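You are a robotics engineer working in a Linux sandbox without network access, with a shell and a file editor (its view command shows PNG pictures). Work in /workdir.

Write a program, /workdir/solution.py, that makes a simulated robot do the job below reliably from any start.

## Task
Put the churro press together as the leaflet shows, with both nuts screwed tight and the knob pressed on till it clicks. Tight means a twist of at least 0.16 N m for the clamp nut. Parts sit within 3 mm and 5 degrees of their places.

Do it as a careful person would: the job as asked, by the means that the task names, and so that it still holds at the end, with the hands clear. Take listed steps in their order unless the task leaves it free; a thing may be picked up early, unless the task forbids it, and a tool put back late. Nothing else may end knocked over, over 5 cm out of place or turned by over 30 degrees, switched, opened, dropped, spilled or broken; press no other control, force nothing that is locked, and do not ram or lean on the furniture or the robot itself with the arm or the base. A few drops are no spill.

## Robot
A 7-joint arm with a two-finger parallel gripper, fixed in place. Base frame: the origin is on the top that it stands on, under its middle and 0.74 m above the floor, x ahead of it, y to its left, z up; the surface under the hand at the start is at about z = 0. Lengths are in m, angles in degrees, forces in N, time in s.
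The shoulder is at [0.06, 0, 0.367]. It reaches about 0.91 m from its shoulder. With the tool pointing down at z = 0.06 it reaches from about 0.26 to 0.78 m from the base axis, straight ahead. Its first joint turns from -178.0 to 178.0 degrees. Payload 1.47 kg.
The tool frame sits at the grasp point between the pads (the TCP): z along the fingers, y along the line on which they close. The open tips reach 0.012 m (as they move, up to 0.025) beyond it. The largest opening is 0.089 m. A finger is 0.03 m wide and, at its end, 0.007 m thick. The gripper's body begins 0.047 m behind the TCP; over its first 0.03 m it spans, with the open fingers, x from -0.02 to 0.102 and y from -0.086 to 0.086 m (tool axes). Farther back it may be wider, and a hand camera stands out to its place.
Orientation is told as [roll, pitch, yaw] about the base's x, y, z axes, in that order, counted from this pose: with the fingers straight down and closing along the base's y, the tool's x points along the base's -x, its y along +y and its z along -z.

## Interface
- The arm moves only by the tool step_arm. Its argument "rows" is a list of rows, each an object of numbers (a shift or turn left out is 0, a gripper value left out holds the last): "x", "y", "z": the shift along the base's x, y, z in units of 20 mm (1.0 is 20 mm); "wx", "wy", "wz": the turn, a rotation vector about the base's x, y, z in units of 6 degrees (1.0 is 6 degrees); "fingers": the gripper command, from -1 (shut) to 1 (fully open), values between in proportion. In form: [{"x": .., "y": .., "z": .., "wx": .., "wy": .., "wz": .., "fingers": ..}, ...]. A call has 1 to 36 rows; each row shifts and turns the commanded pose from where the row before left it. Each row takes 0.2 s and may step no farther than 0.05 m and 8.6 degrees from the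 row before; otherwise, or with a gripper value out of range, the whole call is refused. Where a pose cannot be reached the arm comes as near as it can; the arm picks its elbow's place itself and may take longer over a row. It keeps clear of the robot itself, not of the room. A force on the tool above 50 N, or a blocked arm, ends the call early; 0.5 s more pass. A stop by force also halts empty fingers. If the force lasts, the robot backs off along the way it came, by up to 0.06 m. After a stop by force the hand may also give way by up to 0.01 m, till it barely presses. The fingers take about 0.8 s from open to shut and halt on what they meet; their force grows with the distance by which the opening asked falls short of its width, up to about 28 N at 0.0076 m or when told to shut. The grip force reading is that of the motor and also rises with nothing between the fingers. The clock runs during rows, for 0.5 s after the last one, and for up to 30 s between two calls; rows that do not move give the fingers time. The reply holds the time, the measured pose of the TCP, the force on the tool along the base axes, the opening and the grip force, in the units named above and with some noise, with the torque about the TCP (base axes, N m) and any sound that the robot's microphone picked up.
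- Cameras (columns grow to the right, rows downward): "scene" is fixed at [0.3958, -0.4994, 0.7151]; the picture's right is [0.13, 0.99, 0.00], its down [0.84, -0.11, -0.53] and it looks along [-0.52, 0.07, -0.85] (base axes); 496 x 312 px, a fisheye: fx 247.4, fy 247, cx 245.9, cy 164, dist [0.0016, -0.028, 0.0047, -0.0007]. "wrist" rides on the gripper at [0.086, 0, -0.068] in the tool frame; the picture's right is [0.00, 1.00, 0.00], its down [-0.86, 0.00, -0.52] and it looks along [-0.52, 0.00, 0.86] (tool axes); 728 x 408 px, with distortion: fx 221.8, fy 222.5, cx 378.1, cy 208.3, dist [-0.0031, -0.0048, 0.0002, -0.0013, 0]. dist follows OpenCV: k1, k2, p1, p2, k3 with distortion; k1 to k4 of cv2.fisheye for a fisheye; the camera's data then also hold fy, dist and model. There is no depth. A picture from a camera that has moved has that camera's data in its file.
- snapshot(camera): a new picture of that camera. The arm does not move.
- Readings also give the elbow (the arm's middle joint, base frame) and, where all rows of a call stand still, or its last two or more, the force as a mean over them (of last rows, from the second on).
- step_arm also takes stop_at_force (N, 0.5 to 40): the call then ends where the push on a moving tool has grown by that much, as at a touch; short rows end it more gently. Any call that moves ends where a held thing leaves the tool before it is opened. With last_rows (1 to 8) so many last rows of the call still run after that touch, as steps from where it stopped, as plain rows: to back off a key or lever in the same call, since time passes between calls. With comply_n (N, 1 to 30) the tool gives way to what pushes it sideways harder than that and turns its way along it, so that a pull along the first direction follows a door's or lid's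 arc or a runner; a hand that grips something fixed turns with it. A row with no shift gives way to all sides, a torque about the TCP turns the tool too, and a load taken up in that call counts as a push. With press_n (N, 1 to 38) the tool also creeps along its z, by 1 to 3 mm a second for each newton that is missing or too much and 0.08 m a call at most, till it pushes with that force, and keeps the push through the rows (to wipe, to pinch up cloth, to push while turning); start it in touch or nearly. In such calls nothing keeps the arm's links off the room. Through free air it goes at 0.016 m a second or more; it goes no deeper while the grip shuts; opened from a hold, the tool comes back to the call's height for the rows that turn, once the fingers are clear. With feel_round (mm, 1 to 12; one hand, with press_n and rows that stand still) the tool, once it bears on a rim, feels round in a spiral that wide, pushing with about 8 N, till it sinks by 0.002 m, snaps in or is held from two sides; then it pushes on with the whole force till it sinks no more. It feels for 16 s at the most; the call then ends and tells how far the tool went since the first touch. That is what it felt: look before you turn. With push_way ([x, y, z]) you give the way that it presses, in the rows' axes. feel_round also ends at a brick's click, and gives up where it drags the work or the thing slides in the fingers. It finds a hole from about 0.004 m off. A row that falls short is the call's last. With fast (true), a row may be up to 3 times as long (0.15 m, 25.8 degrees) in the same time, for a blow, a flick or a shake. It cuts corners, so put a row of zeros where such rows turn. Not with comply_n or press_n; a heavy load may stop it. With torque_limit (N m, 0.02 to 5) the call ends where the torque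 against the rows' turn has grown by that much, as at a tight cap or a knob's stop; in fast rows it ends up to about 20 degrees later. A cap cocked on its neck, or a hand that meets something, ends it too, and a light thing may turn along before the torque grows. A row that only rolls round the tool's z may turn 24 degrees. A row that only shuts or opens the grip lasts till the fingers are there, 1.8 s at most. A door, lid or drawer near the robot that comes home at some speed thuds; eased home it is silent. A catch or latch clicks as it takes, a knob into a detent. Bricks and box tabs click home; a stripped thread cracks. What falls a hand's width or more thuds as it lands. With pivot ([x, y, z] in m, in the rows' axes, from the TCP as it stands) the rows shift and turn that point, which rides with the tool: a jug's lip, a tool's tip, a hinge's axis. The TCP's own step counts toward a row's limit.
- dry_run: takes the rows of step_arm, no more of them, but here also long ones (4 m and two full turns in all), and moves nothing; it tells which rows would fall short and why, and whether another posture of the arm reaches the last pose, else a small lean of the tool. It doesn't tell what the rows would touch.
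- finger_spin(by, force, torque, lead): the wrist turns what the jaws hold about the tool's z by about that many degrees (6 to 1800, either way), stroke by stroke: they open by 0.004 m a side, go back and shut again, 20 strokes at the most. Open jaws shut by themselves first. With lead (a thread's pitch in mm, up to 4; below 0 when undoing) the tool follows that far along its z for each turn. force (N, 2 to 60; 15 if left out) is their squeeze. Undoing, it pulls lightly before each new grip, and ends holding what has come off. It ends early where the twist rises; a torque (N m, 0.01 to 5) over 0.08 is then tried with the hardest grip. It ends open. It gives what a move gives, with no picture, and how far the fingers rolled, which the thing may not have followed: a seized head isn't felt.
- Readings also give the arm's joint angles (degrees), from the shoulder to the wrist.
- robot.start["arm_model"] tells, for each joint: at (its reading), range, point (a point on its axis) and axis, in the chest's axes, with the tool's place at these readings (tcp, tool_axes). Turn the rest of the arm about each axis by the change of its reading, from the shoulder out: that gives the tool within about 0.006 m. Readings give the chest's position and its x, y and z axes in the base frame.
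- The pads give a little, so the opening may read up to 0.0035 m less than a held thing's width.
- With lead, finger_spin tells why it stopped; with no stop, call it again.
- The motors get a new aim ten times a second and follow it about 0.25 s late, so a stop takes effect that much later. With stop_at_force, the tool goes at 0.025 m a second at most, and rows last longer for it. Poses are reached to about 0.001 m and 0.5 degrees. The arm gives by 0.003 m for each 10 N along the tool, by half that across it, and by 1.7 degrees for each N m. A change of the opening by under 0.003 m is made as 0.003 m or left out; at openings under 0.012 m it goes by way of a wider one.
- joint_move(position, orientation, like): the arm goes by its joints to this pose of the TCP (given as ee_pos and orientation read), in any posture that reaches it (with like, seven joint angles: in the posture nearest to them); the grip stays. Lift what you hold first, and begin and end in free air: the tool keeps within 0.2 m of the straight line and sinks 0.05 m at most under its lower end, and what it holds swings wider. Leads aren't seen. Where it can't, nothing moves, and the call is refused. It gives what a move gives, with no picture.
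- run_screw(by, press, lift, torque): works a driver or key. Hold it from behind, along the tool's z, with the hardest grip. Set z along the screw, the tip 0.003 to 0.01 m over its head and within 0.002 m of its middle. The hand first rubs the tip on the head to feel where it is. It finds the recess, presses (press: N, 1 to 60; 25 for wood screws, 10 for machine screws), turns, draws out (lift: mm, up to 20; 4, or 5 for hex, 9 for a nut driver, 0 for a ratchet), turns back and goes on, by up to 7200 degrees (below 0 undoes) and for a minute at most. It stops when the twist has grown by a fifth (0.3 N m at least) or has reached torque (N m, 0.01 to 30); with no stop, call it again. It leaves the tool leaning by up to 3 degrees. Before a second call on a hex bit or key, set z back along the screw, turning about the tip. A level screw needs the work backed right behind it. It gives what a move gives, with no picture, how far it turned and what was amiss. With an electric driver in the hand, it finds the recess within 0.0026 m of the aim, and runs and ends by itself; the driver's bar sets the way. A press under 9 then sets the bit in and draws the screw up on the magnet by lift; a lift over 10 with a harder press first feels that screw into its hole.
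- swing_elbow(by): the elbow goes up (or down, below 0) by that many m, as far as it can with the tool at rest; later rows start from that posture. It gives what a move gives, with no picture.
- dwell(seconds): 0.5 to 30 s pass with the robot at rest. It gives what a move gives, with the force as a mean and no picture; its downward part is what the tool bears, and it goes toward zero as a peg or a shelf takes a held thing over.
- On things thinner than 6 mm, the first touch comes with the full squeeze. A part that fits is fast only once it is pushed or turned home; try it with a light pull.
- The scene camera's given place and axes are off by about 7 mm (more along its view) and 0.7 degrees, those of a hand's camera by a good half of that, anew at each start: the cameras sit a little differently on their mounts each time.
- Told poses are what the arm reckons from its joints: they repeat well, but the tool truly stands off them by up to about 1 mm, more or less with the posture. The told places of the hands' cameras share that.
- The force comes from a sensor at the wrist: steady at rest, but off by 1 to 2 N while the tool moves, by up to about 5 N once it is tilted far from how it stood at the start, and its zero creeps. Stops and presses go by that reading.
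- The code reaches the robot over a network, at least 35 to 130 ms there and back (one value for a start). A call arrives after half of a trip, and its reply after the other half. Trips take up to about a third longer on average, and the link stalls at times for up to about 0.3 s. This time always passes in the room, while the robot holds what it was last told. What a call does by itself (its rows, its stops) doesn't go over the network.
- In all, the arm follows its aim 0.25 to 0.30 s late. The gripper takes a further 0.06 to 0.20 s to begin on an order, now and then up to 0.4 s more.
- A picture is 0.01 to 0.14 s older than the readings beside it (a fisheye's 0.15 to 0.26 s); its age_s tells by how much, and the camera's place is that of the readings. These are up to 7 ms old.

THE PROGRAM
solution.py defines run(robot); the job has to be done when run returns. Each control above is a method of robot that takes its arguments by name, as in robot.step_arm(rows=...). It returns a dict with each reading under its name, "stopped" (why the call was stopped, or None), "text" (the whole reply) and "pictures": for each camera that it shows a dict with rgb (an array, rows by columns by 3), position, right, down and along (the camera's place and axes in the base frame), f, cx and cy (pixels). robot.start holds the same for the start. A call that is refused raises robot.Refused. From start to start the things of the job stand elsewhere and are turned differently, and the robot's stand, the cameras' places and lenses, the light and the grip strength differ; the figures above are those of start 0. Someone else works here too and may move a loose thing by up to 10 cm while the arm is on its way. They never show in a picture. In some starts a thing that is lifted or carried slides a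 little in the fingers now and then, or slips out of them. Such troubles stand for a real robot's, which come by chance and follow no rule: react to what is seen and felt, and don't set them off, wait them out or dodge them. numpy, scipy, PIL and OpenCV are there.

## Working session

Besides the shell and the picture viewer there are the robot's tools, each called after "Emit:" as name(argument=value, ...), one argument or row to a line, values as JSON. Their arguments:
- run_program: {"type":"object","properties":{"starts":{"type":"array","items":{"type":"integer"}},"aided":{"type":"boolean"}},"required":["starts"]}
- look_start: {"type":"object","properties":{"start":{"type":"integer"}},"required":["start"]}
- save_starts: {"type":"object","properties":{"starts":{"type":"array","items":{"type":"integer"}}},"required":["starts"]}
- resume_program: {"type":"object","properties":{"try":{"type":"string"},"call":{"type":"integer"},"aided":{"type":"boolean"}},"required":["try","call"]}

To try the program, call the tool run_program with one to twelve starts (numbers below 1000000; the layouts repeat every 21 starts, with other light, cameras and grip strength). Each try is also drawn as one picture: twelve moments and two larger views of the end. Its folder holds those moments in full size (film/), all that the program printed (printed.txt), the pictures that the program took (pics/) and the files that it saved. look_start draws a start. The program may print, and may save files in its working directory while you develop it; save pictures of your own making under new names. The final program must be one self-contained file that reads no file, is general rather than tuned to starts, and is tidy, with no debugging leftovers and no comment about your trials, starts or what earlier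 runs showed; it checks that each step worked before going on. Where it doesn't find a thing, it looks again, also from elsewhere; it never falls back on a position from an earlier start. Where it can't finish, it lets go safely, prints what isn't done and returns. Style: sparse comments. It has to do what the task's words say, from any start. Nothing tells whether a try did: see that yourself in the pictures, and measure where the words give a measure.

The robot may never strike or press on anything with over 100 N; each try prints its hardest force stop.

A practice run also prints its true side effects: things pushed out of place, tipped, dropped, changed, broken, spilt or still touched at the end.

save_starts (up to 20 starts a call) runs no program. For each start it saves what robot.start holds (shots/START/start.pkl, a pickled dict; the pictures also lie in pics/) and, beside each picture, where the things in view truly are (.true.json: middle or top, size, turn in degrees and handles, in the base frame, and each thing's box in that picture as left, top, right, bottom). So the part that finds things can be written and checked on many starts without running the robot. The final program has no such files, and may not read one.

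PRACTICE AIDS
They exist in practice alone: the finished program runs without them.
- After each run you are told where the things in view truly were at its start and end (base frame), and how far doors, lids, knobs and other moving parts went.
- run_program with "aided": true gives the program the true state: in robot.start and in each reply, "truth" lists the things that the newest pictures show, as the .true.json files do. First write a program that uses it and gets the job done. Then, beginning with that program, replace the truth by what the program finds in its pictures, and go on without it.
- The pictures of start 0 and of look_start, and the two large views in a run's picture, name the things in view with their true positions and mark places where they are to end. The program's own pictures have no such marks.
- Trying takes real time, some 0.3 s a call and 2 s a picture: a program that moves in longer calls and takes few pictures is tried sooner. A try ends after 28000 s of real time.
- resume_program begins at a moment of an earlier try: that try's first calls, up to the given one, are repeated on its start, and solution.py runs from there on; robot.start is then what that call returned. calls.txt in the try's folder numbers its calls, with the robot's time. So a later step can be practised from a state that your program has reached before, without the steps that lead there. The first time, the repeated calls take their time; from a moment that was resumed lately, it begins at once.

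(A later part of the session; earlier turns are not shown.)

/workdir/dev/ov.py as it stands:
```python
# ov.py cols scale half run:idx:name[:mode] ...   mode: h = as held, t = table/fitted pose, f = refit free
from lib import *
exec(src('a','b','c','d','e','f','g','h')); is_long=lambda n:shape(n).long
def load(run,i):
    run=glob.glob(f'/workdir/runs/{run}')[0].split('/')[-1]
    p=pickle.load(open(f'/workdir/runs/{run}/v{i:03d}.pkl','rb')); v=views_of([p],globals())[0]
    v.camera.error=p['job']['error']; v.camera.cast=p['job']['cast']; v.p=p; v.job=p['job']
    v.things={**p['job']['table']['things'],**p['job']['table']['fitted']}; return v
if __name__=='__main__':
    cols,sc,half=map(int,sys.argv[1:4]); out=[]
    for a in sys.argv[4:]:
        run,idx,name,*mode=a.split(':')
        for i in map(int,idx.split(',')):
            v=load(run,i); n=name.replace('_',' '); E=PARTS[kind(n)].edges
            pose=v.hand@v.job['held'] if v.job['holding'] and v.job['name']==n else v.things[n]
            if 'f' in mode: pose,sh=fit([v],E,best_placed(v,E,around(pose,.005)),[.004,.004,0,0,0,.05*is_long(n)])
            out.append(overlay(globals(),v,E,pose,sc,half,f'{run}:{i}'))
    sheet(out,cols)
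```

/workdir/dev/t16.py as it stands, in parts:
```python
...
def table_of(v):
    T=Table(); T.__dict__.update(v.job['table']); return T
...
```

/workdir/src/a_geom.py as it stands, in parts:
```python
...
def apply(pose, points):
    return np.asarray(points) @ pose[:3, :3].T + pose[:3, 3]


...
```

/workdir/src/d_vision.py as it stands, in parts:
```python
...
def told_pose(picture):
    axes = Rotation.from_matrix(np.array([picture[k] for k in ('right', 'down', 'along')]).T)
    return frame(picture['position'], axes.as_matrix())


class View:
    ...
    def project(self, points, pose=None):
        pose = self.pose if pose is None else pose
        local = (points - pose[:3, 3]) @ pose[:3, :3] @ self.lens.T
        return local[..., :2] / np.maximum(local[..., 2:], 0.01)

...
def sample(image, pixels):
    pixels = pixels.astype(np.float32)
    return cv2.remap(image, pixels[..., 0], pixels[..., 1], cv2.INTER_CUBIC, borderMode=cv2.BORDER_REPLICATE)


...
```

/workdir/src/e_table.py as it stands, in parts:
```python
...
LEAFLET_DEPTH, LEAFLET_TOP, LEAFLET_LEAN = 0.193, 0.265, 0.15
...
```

Emit:
run_program(
  starts=[34,36,42,43,44,45,46,47],
  aided=true,
)

```text
start 34: the program ran to its end; ended at 1137 s after 480 calls; force stops 0; side effects: none; picture: runs/031_start34/film.png
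truly, at the start (base frame, m): press stand middle [0.47, -0.129, 0.122], turned -33.0 degrees; drip pan middle [0.318, 0.011, 0.009], turned -41.0 degrees; bridge plate middle [0.2, -0.128, 0.006], turned 141.0 degrees; nozzle holder middle [0.295, 0.142, 0.022], turned 126.0 degrees; star nozzle middle [0.586, -0.024, 0.019], turned -123.0 degrees; seal ring middle [0.177, 0.147, 0.004], turned 92.0 degrees; dough barrel middle [0.714, -0.035, 0.055], turned -73.0 degrees; dough plunger middle [0.72, -0.239, 0.076], turned 70.0 degrees; guide bar middle [0.688, -0.371, 0.007], turned 151.0 degrees; stop collar middle [0.516, -0.339, 0.006], turned -9.0 degrees; clamp nut middle [0.46, 0.063, 0.008], turned 91.0 degrees; clamp nut middle [0.63, -0.108, 0.008], turned 135.0 degrees; palm knob middle [0.802, -0.337, 0.017], turned 20.0 degrees
truly, at the end (base frame, m): press stand middle [0.469, -0.129, 0.122], turned -33.0 degrees; drip pan middle [0.47, -0.129, 0.024], turned -33.0 degrees; bridge plate middle [0.469, -0.129, 0.081], turned 147.0 degrees; nozzle holder middle [0.468, -0.129, 0.095], turned 92.0 degrees; dough barrel middle [0.469, -0.129, 0.163], turned -86.0 degrees; guide bar middle [0.47, -0.129, 0.225], turned 147.0 degrees; stop collar middle [0.469, -0.129, 0.238], turned 10.0 degrees; clamp nut middle [0.535, -0.171, 0.24], turned -52.0 degrees; clamp nut middle [0.404, -0.086, 0.24], turned -166.0 degrees; palm knob middle [0.469, -0.129, 0.265], turned 67.0 degrees
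The churro press is put together.

start 36: the program ran to its end; ended at 1342 s after 563 calls; force stops 0; side effects: none; picture: runs/031_start36/film.png
truly, at the start (base frame, m): press stand middle [0.222, -0.116, 0.122], turned -105.0 degrees; drip pan middle [0.269, 0.072, 0.009], turned -90.0 degrees; bridge plate middle [0.166, 0.156, 0.006], turned -98.0 degrees; nozzle holder middle [0.388, 0.171, 0.022], turned 1.0 degrees; star nozzle middle [0.439, -0.191, 0.019], turned -157.0 degrees; seal ring middle [0.344, 0.334, 0.004], turned -100.0 degrees; dough barrel middle [0.431, -0.322, 0.055], turned -157.0 degrees; dough plunger middle [0.235, -0.571, 0.076], turned 127.0 degrees; guide bar middle [0.162, -0.357, 0.007], turned -105.0 degrees; stop collar middle [0.355, -0.45, 0.006], turned -6.0 degrees; clamp nut middle [0.273, 0.295, 0.008], turned -117.0 degrees; clamp nut middle [0.096, -0.227, 0.008], turned -171.0 degrees; palm knob middle [0.298, -0.322, 0.017], turned 136.0 degrees; churro press leaflet middle [0.542, 0.09, 0.133], turned -90.0 degrees; nozzle rest middle [0.355, 0.09, 0.016], turned 90.0 degrees
truly, at the end (base frame, m): press stand middle [0.222, -0.116, 0.122], turned -105.0 degrees; drip pan middle [0.221, -0.116, 0.024], turned -104.0 degrees; bridge plate middle [0.221, -0.116, 0.081], turned -105.0 degrees; nozzle holder middle [0.221, -0.115, 0.095], turned 174.0 degrees; dough barrel middle [0.221, -0.117, 0.163], turned -164.0 degrees; guide bar middle [0.221, -0.116, 0.225], turned -104.0 degrees; stop collar middle [0.221, -0.117, 0.238], turned 14.0 degrees; clamp nut middle [0.241, -0.04, 0.24], turned -164.0 degrees; clamp nut middle [0.202, -0.191, 0.24], turned -40.0 degrees; palm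 knob middle [0.221, -0.116, 0.265], turned 130.0 degrees
The churro press is put together.

start 42: the program ran to its end; ended at 1199 s after 514 calls; force stops 0; side effects: none; picture: runs/031_start42/film.png
truly, at the start (base frame, m): press stand middle [0.278, -0.367, 0.122], turned 69.0 degrees; drip pan middle [0.289, -0.157, 0.009], turned -82.0 degrees; bridge plate middle [0.19, -0.118, 0.006], turned -80.0 degrees; nozzle holder middle [0.315, -0.005, 0.022], turned 0.0 degrees; star nozzle middle [0.395, -0.057, 0.019], turned -44.0 degrees; seal ring middle [0.333, 0.091, 0.004], turned -134.0 degrees; dough barrel middle [0.0, -0.453, 0.055], turned -7.0 degrees; dough plunger middle [0.607, -0.525, 0.076], turned 150.0 degrees; guide bar middle [0.287, -0.542, 0.007], turned 0.0 degrees; stop collar middle [0.213, -0.631, 0.006], turned -161.0 degrees; clamp nut middle [0.173, 0.064, 0.008], turned -139.0 degrees; clamp nut middle [0.183, -0.694, 0.008], turned -103.0 degrees; palm knob middle [0.436, -0.705, 0.017], turned 167.0 degrees
truly, at the end (base frame, m): press stand middle [0.277, -0.366, 0.122], turned 69.0 degrees; drip pan middle [0.278, -0.368, 0.024], turned 69.0 degrees; bridge plate middle [0.278, -0.366, 0.081], turned -111.0 degrees; nozzle holder middle [0.278, -0.366, 0.095], turned -61.0 degrees; dough barrel middle [0.278, -0.366, 0.163], turned 32.0 degrees; dough plunger middle [0.278, -0.367, 0.184], turned 135.0 degrees; guide bar middle [0.278, -0.367, 0.225], turned -111.0 degrees; stop collar middle [0.278, -0.367, 0.238], turned -143.0 degrees; clamp nut middle [0.305, -0.294, 0.24], turned 138.0 degrees; clamp nut middle [0.249, -0.439, 0.24], turned -11.0 degrees; palm knob middle [0.278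, -0.367, 0.265], turned 161.0 degrees
The churro press is put together.

start 43: the program ran to its end; ended at 1183 s after 497 calls; force stops 0; side effects: none; picture: runs/031_start43/film.png
truly, at the start (base frame, m): press stand middle [0.408, 0.029, 0.122], turned -133.0 degrees; drip pan middle [0.614, 0.191, 0.009], turned -36.0 degrees; bridge plate middle [0.513, 0.293, 0.006], turned -120.0 degrees; nozzle holder middle [0.835, 0.238, 0.022], turned 62.0 degrees; star nozzle middle [0.585, 0.011, 0.019], turned 16.0 degrees; seal ring middle [0.712, 0.222, 0.004], turned 109.0 degrees; dough barrel middle [0.5, -0.144, 0.055], turned -133.0 degrees; dough plunger middle [0.465, -0.248, 0.076], turned 97.0 degrees; guide bar middle [0.181, -0.282, 0.007], turned 111.0 degrees; stop collar middle [0.481, -0.047, 0.006], turned -51.0 degrees; clamp nut middle [0.762, 0.366, 0.008], turned -61.0 degrees; clamp nut middle [0.227, -0.016, 0.008], turned 56.0 degrees; palm knob middle [0.317, -0.184, 0.017], turned -81.0 degrees; nozzle rest middle [0.668, 0.095, 0.016], turned 45.0 degrees; churro press leaflet middle [0.8, -0.037, 0.133], turned -135.0 degrees
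truly, at the end (base frame, m): press stand middle [0.408, 0.029, 0.122], turned -133.0 degrees; drip pan middle [0.408, 0.029, 0.024], turned 48.0 degrees; bridge plate middle [0.408, 0.03, 0.081], turned -132.0 degrees; nozzle holder middle [0.409, 0.03, 0.095], turned 43.0 degrees; dough barrel middle [0.409, 0.029, 0.163], turned -111.0 degrees; guide bar middle [0.408, 0.029, 0.225], turned -133.0 degrees; stop collar middle [0.409, 0.029, 0.238], turned -67.0 degrees; clamp nut middle [0.355, -0.028, 0.24], turned 24.0 degrees; clamp nut middle [0.461, 0.087, 0.24], turned 90.0 degrees; palm knob middle [0.409, 0.03, 0.265], turned -39.0 degrees
The churro press is put together.

start 44: the program ran to its end; ended at 1119 s after 485 calls; force stops 0; side effects: none; picture: runs/031_start44/film.png
truly, at the start (base frame, m): press stand middle [0.503, -0.044, 0.122], turned 138.0 degrees; drip pan middle [0.349, 0.115, 0.009], turned -53.0 degrees; bridge plate middle [0.232, -0.012, 0.006], turned -25.0 degrees; nozzle holder middle [0.189, 0.271, 0.022], turned -158.0 degrees; star nozzle middle [0.226, 0.353, 0.019], turned 34.0 degrees; seal ring middle [0.295, 0.227, 0.004], turned 31.0 degrees; dough barrel middle [0.578, -0.257, 0.055], turned 85.0 degrees; dough plunger middle [0.676, -0.152, 0.076], turned -47.0 degrees; guide bar middle [0.619, -0.345, 0.007], turned 55.0 degrees; stop collar middle [0.638, -0.001, 0.006], turned -109.0 degrees; clamp nut middle [0.315, 0.318, 0.008], turned 2.0 degrees; clamp nut middle [0.343, -0.237, 0.008], turned 35.0 degrees; palm knob middle [0.82, -0.299, 0.017], turned 112.0 degrees; nozzle rest middle [0.4, 0.173, 0.016], turned 135.0 degrees; churro press leaflet middle [0.537,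 0.296, 0.133], turned -46.0 degrees
truly, at the end (base frame, m): press stand middle [0.503, -0.044, 0.122], turned 138.0 degrees; drip pan middle [0.504, -0.045, 0.024], turned -42.0 degrees; bridge plate middle [0.502, -0.043, 0.081], turned -42.0 degrees; nozzle holder middle [0.503, -0.043, 0.095], turned 129.0 degrees; dough barrel middle [0.504, -0.043, 0.163], turned 108.0 degrees; dough plunger middle [0.504, -0.043, 0.184], turned -41.0 degrees; guide bar middle [0.503, -0.044, 0.225], turned -42.0 degrees; stop collar middle [0.504, -0.044, 0.238], turned -117.0 degrees; clamp nut middle [0.56, -0.097, 0.24], turned -25.0 degrees; clamp nut middle [0.445, 0.008, 0.24], turned 154.0 degrees; palm knob middle [0.504, -0.043, 0.265], turned 169.0 degrees
The churro press is put together.

start 45: the program ran to its end; ended at 1105 s after 454 calls; force stops 0; side effects: none; picture: runs/031_start45/film.png
truly, at the start (base frame, m): press stand middle [0.478, 0.041, 0.122], turned -139.0 degrees; drip pan middle [0.737, 0.147, 0.009], turned -158.0 degrees; bridge plate middle [0.489, 0.313, 0.006], turned -159.0 degrees; nozzle holder middle [0.623, 0.225, 0.022], turned 121.0 degrees; star nozzle middle [0.637, 0.405, 0.019], turned 22.0 degrees; seal ring middle [0.711, 0.36, 0.004], turned 74.0 degrees; dough barrel middle [0.538, -0.142, 0.055], turned -68.0 degrees; dough plunger middle [0.373, -0.122, 0.076], turned 28.0 degrees; guide bar middle [0.299, -0.216, 0.007], turned -42.0 degrees; stop collar middle [0.543, -0.234, 0.006], turned -150.0 degrees; clamp nut middle [0.565, -0.02, 0.008], turned 47.0 degrees; clamp nut middle [0.258, -0.022, 0.008], turned 31.0 degrees; palm knob middle [0.364, -0.376, 0.017], turned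 -111.0 degrees; nozzle rest middle [0.668, 0.095, 0.016], turned 45.0 degrees; churro press leaflet middle [0.818, 0.006, 0.133], turned -136.0 degrees
truly, at the end (base frame, m): press stand middle [0.477, 0.041, 0.122], turned -139.0 degrees; drip pan middle [0.479, 0.042, 0.024], turned -139.0 degrees; bridge plate middle [0.477, 0.042, 0.081], turned -138.0 degrees; nozzle holder middle [0.478, 0.042, 0.095], turned 107.0 degrees; dough barrel middle [0.477, 0.042, 0.163], turned -47.0 degrees; guide bar middle [0.478, 0.041, 0.225], turned 41.0 degrees; stop collar middle [0.478, 0.043, 0.238], turned -119.0 degrees; clamp nut middle [0.419, -0.011, 0.24], turned -91.0 degrees; clamp nut middle [0.536, 0.093, 0.24], turned -111.0 degrees; palm knob middle [0.478, 0.042, 0.265], turned -55.0 degrees
The churro press is put together.

start 46: the program ran to its end; ended at 1224 s after 551 calls; force stops 0; side effects: none; picture: runs/031_start46/film.png
truly, at the start (base frame, m): press stand middle [0.506, 0.167, 0.122], turned -58.0 degrees; drip pan middle [0.31, 0.082, 0.009], turned -21.0 degrees; bridge plate middle [0.356, -0.056, 0.006], turned 22.0 degrees; nozzle holder middle [0.195, 0.254, 0.022], turned 18.0 degrees; star nozzle middle [0.318, 0.254, 0.023], turned -13.0 degrees; dough barrel middle [0.713, 0.256, 0.055], turned -20.0 degrees; dough plunger middle [0.769, 0.352, 0.076], turned -93.0 degrees; guide bar middle [0.77, 0.092, 0.007], turned -163.0 degrees; stop collar middle [0.587, -0.013, 0.006], turned 114.0 degrees; clamp nut middle [0.193, 0.103, 0.008], turned -124.0 degrees; clamp nut middle [0.704, 0.331, 0.008], turned -114.0 degrees; palm knob middle [0.67, -0.16, 0.017], turned -145.0 degrees; churro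 press leaflet middle [0.288, 0.443, 0.133], turned -2.0 degrees; nozzle rest middle [0.318, 0.254, 0.016], turned 167.0 degrees
truly, at the end (base frame, m): press stand middle [0.506, 0.167, 0.122], turned -58.0 degrees; drip pan middle [0.507, 0.166, 0.024], turned -58.0 degrees; bridge plate middle [0.506, 0.167, 0.081], turned -58.0 degrees; nozzle holder middle [0.507, 0.166, 0.095], turned -40.0 degrees; dough barrel middle [0.507, 0.166, 0.163], turned -29.0 degrees; dough plunger middle [0.507, 0.166, 0.184], turned -98.0 degrees; guide bar middle [0.506, 0.166, 0.225], turned 122.0 degrees; clamp nut middle [0.465, 0.233, 0.24], turned -66.0 degrees; clamp nut middle [0.548, 0.101, 0.24], turned -76.0 degrees; palm knob middle [0.507, 0.166, 0.265], turned -109.0 degrees
The churro press is put together.

start 47: the program ran to its end; ended at 1169 s after 484 calls; force stops 0; side effects: none; picture: runs/031_start47/film.png
truly, at the start (base frame, m): press stand middle [0.305, -0.16, 0.122], turned -90.0 degrees; drip pan middle [0.287, 0.026, 0.009], turned 108.0 degrees; bridge plate middle [0.182, 0.129, 0.006], turned -104.0 degrees; nozzle holder middle [0.397, 0.125, 0.022], turned 163.0 degrees; star nozzle middle [0.45, -0.258, 0.019], turned -144.0 degrees; seal ring middle [0.409, 0.24, 0.004], turned 159.0 degrees; dough barrel middle [0.219, -0.339, 0.055], turned 172.0 degrees; dough plunger middle [0.52, -0.371, 0.076], turned 138.0 degrees; guide bar middle [0.199, -0.519, 0.007], turned 137.0 degrees; stop collar middle [0.326, -0.506, 0.006], turned -151.0 degrees; clamp nut middle [0.341, 0.223, 0.008], turned -86.0 degrees; clamp nut middle [0.416, -0.118, 0.008], turned -149.0 degrees; palm knob middle [0.415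, -0.034, 0.017], turned -75.0 degrees
truly, at the end (base frame, m): press stand middle [0.305, -0.16, 0.122], turned -90.0 degrees; drip pan middle [0.304, -0.161, 0.024], turned -90.0 degrees; bridge plate middle [0.304, -0.161, 0.081], turned -90.0 degrees; nozzle holder middle [0.303, -0.162, 0.095], turned 92.0 degrees; dough barrel middle [0.303, -0.162, 0.163], turned -159.0 degrees; guide bar middle [0.304, -0.161, 0.225], turned 90.0 degrees; stop collar middle [0.304, -0.162, 0.238], turned -121.0 degrees; clamp nut middle [0.304, -0.238, 0.24], turned -92.0 degrees; clamp nut middle [0.305, -0.082, 0.24], turned -88.0 degrees; palm knob middle [0.303, -0.162, 0.265], turned -104.0 degrees
The churro press is put together.
```

```bash
cd /workdir; ./S '031*'; grep -c REFUSED runs/031*/log.txt; grep -h -o 'heard: [a-z ]*' runs/031*/log.txt | sort | uniq -c; ls pics | head -30
```

```text
== 031_start34 12 parts; The churro press is put together.
  LOST plate #103  [0.4575, -0.1479, 0.125] [0.
   aside:plate aside:ring aside:bar aside:secondnut aside:knob
== 031_start36 12 parts; The churro press is put together.
  LOST plate #100  [0.1288, 0.3399, 0.0708] [-0
  LOST knob #476  [0.3188, -0.201, 0.1123] [0.
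   aside:plate search:plate feel:plate noclose:ring rehover:ring feel:barrel slid:plunger search:knob rehover:knob aside:knob
== 031_start42 12 parts; The churro press is put together.
   noclose:pan rehover:pan aside:plate aside:plunger aside:bar aside:secondnut aside:knob
== 031_start43 12 parts; The churro press is put together.
   feel:plate aside:holder noclose:holder rehover:holder aside:holder aside:firstnut aside:secondnut aside:collar
== 031_start44 12 parts; The churro press is put together.
   noclose:plate aside:plate slid:plate feel:plate slid:bar slid:bar feel:bar aside:collar aside:knob feel:knob
== 031_start45 12 parts; The churro press is put together.
   noclose:plate rehover:plate feel:plate aside:ring aside:firstnut aside:secondnut
== 031_start46 12 parts; The churro press is put together.
  LOST ring #213  [0.5207, 0.1947, 0.1895] [-0
   slid:plate slid:holder aside:ring search:ring slid:barrel aside:plunger aside:bar slid:bar feel:bar slid:bar aside:firstnut aside:secondnut
== 031_start47 12 parts; The churro press is put together.
   aside:plate feel:bar aside:secondnut aside:knob
runs/031_start34/log.txt:0
runs/031_start36/log.txt:1
runs/031_start42/log.txt:1
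runs/031_start43/log.txt:1
runs/031_start44/log.txt:0
runs/031_start45/log.txt:1
runs/031_start46/log.txt:1
runs/031_start47/log.txt:0
      8 heard: snap
```

View /workdir/runs/031_start46/film.png

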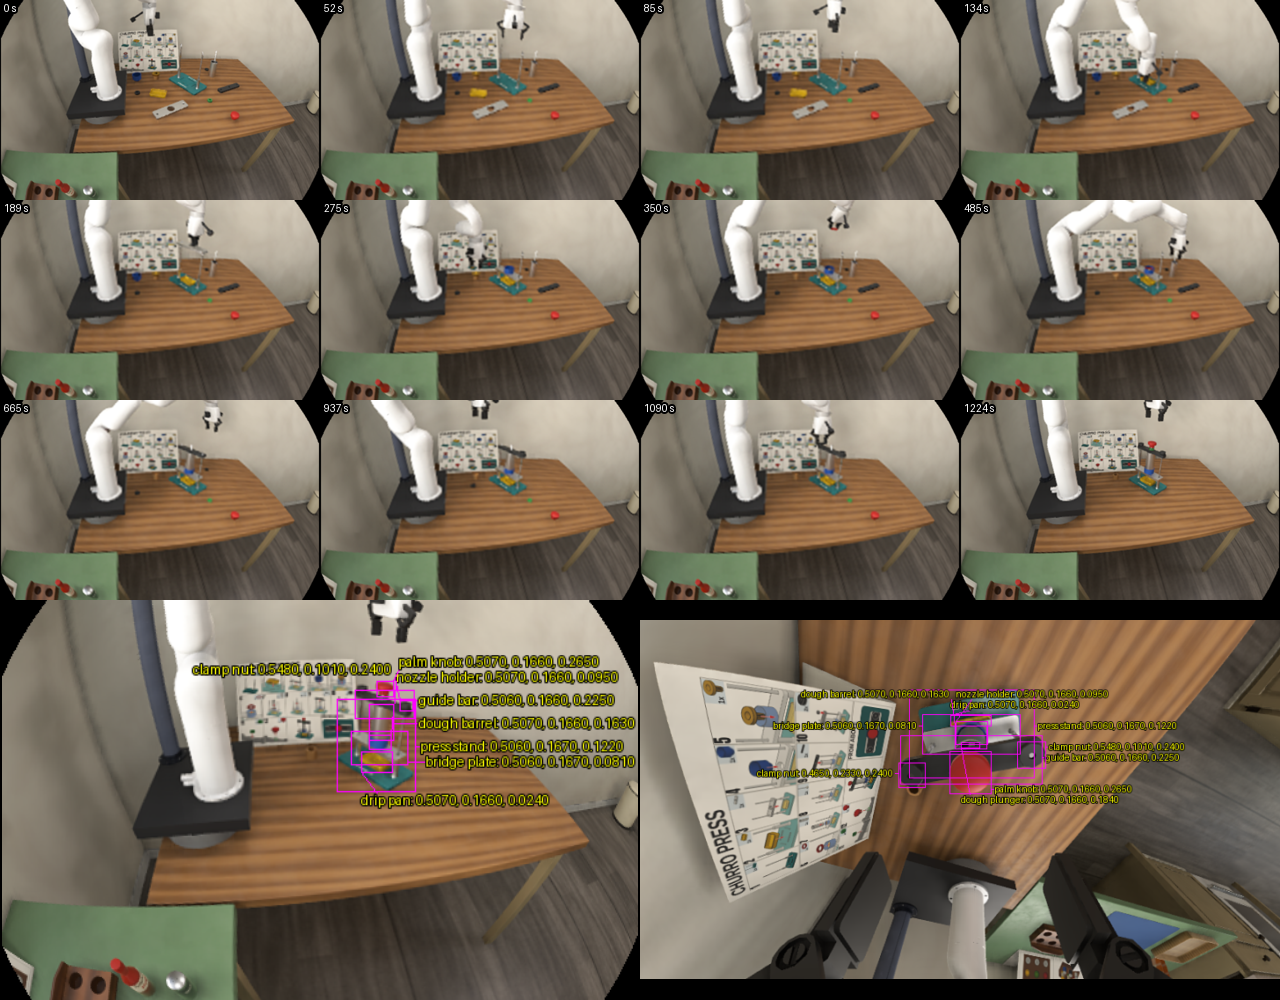

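```bash
cd /workdir/dev; cat > t28.py <<'E'
from t16 import *
# rectify the leaflet from the best views
best=[]
for run in ('031_start46','031_start47'):
    n=len(glob.glob(f'/workdir/runs/{run}/v*.pkl')); L=table_of(load(run,12)).things['leaflet']; sc=[]
    u,w=np.meshgrid(np.linspace(-.215,.215,1200),np.linspace(1.02,0,800))
    P=apply(L,np.dstack([u,w*LEAFLET_LEAN,w*LEAFLET_TOP]).reshape(-1,3))
    for i in range(0,n):
        p=pickle.load(open(f'/workdir/runs/{run}/v{i:03d}.pkl','rb')); T=told_pose(p)
        q=(P[[0,1199,-1200,-1]]-T[:3,3])@T[:3,:3]
        if (q[:,2]>0.03).all():
            px=q[:,:2]/q[:,2:]*p['f']+[p['cx'],p['cy']]
            if (px>-30).all() and (px<[760,440]).all(): sc.append((cv2.contourArea(np.float32(px[[0,1,3,2]])),i))
    a,i=max(sc); v=load(run,i); print(run,i,a)
    best.append(sample(v.rgb,v.project(P).reshape(800,1200,2))[...,::-1])
cv2.imwrite('/tmp/a.png',np.vstack(best))
E
python3 t28.py
```

```text
031_start46 1 33959.06120919701
031_start47 2 42994.19019835422
```

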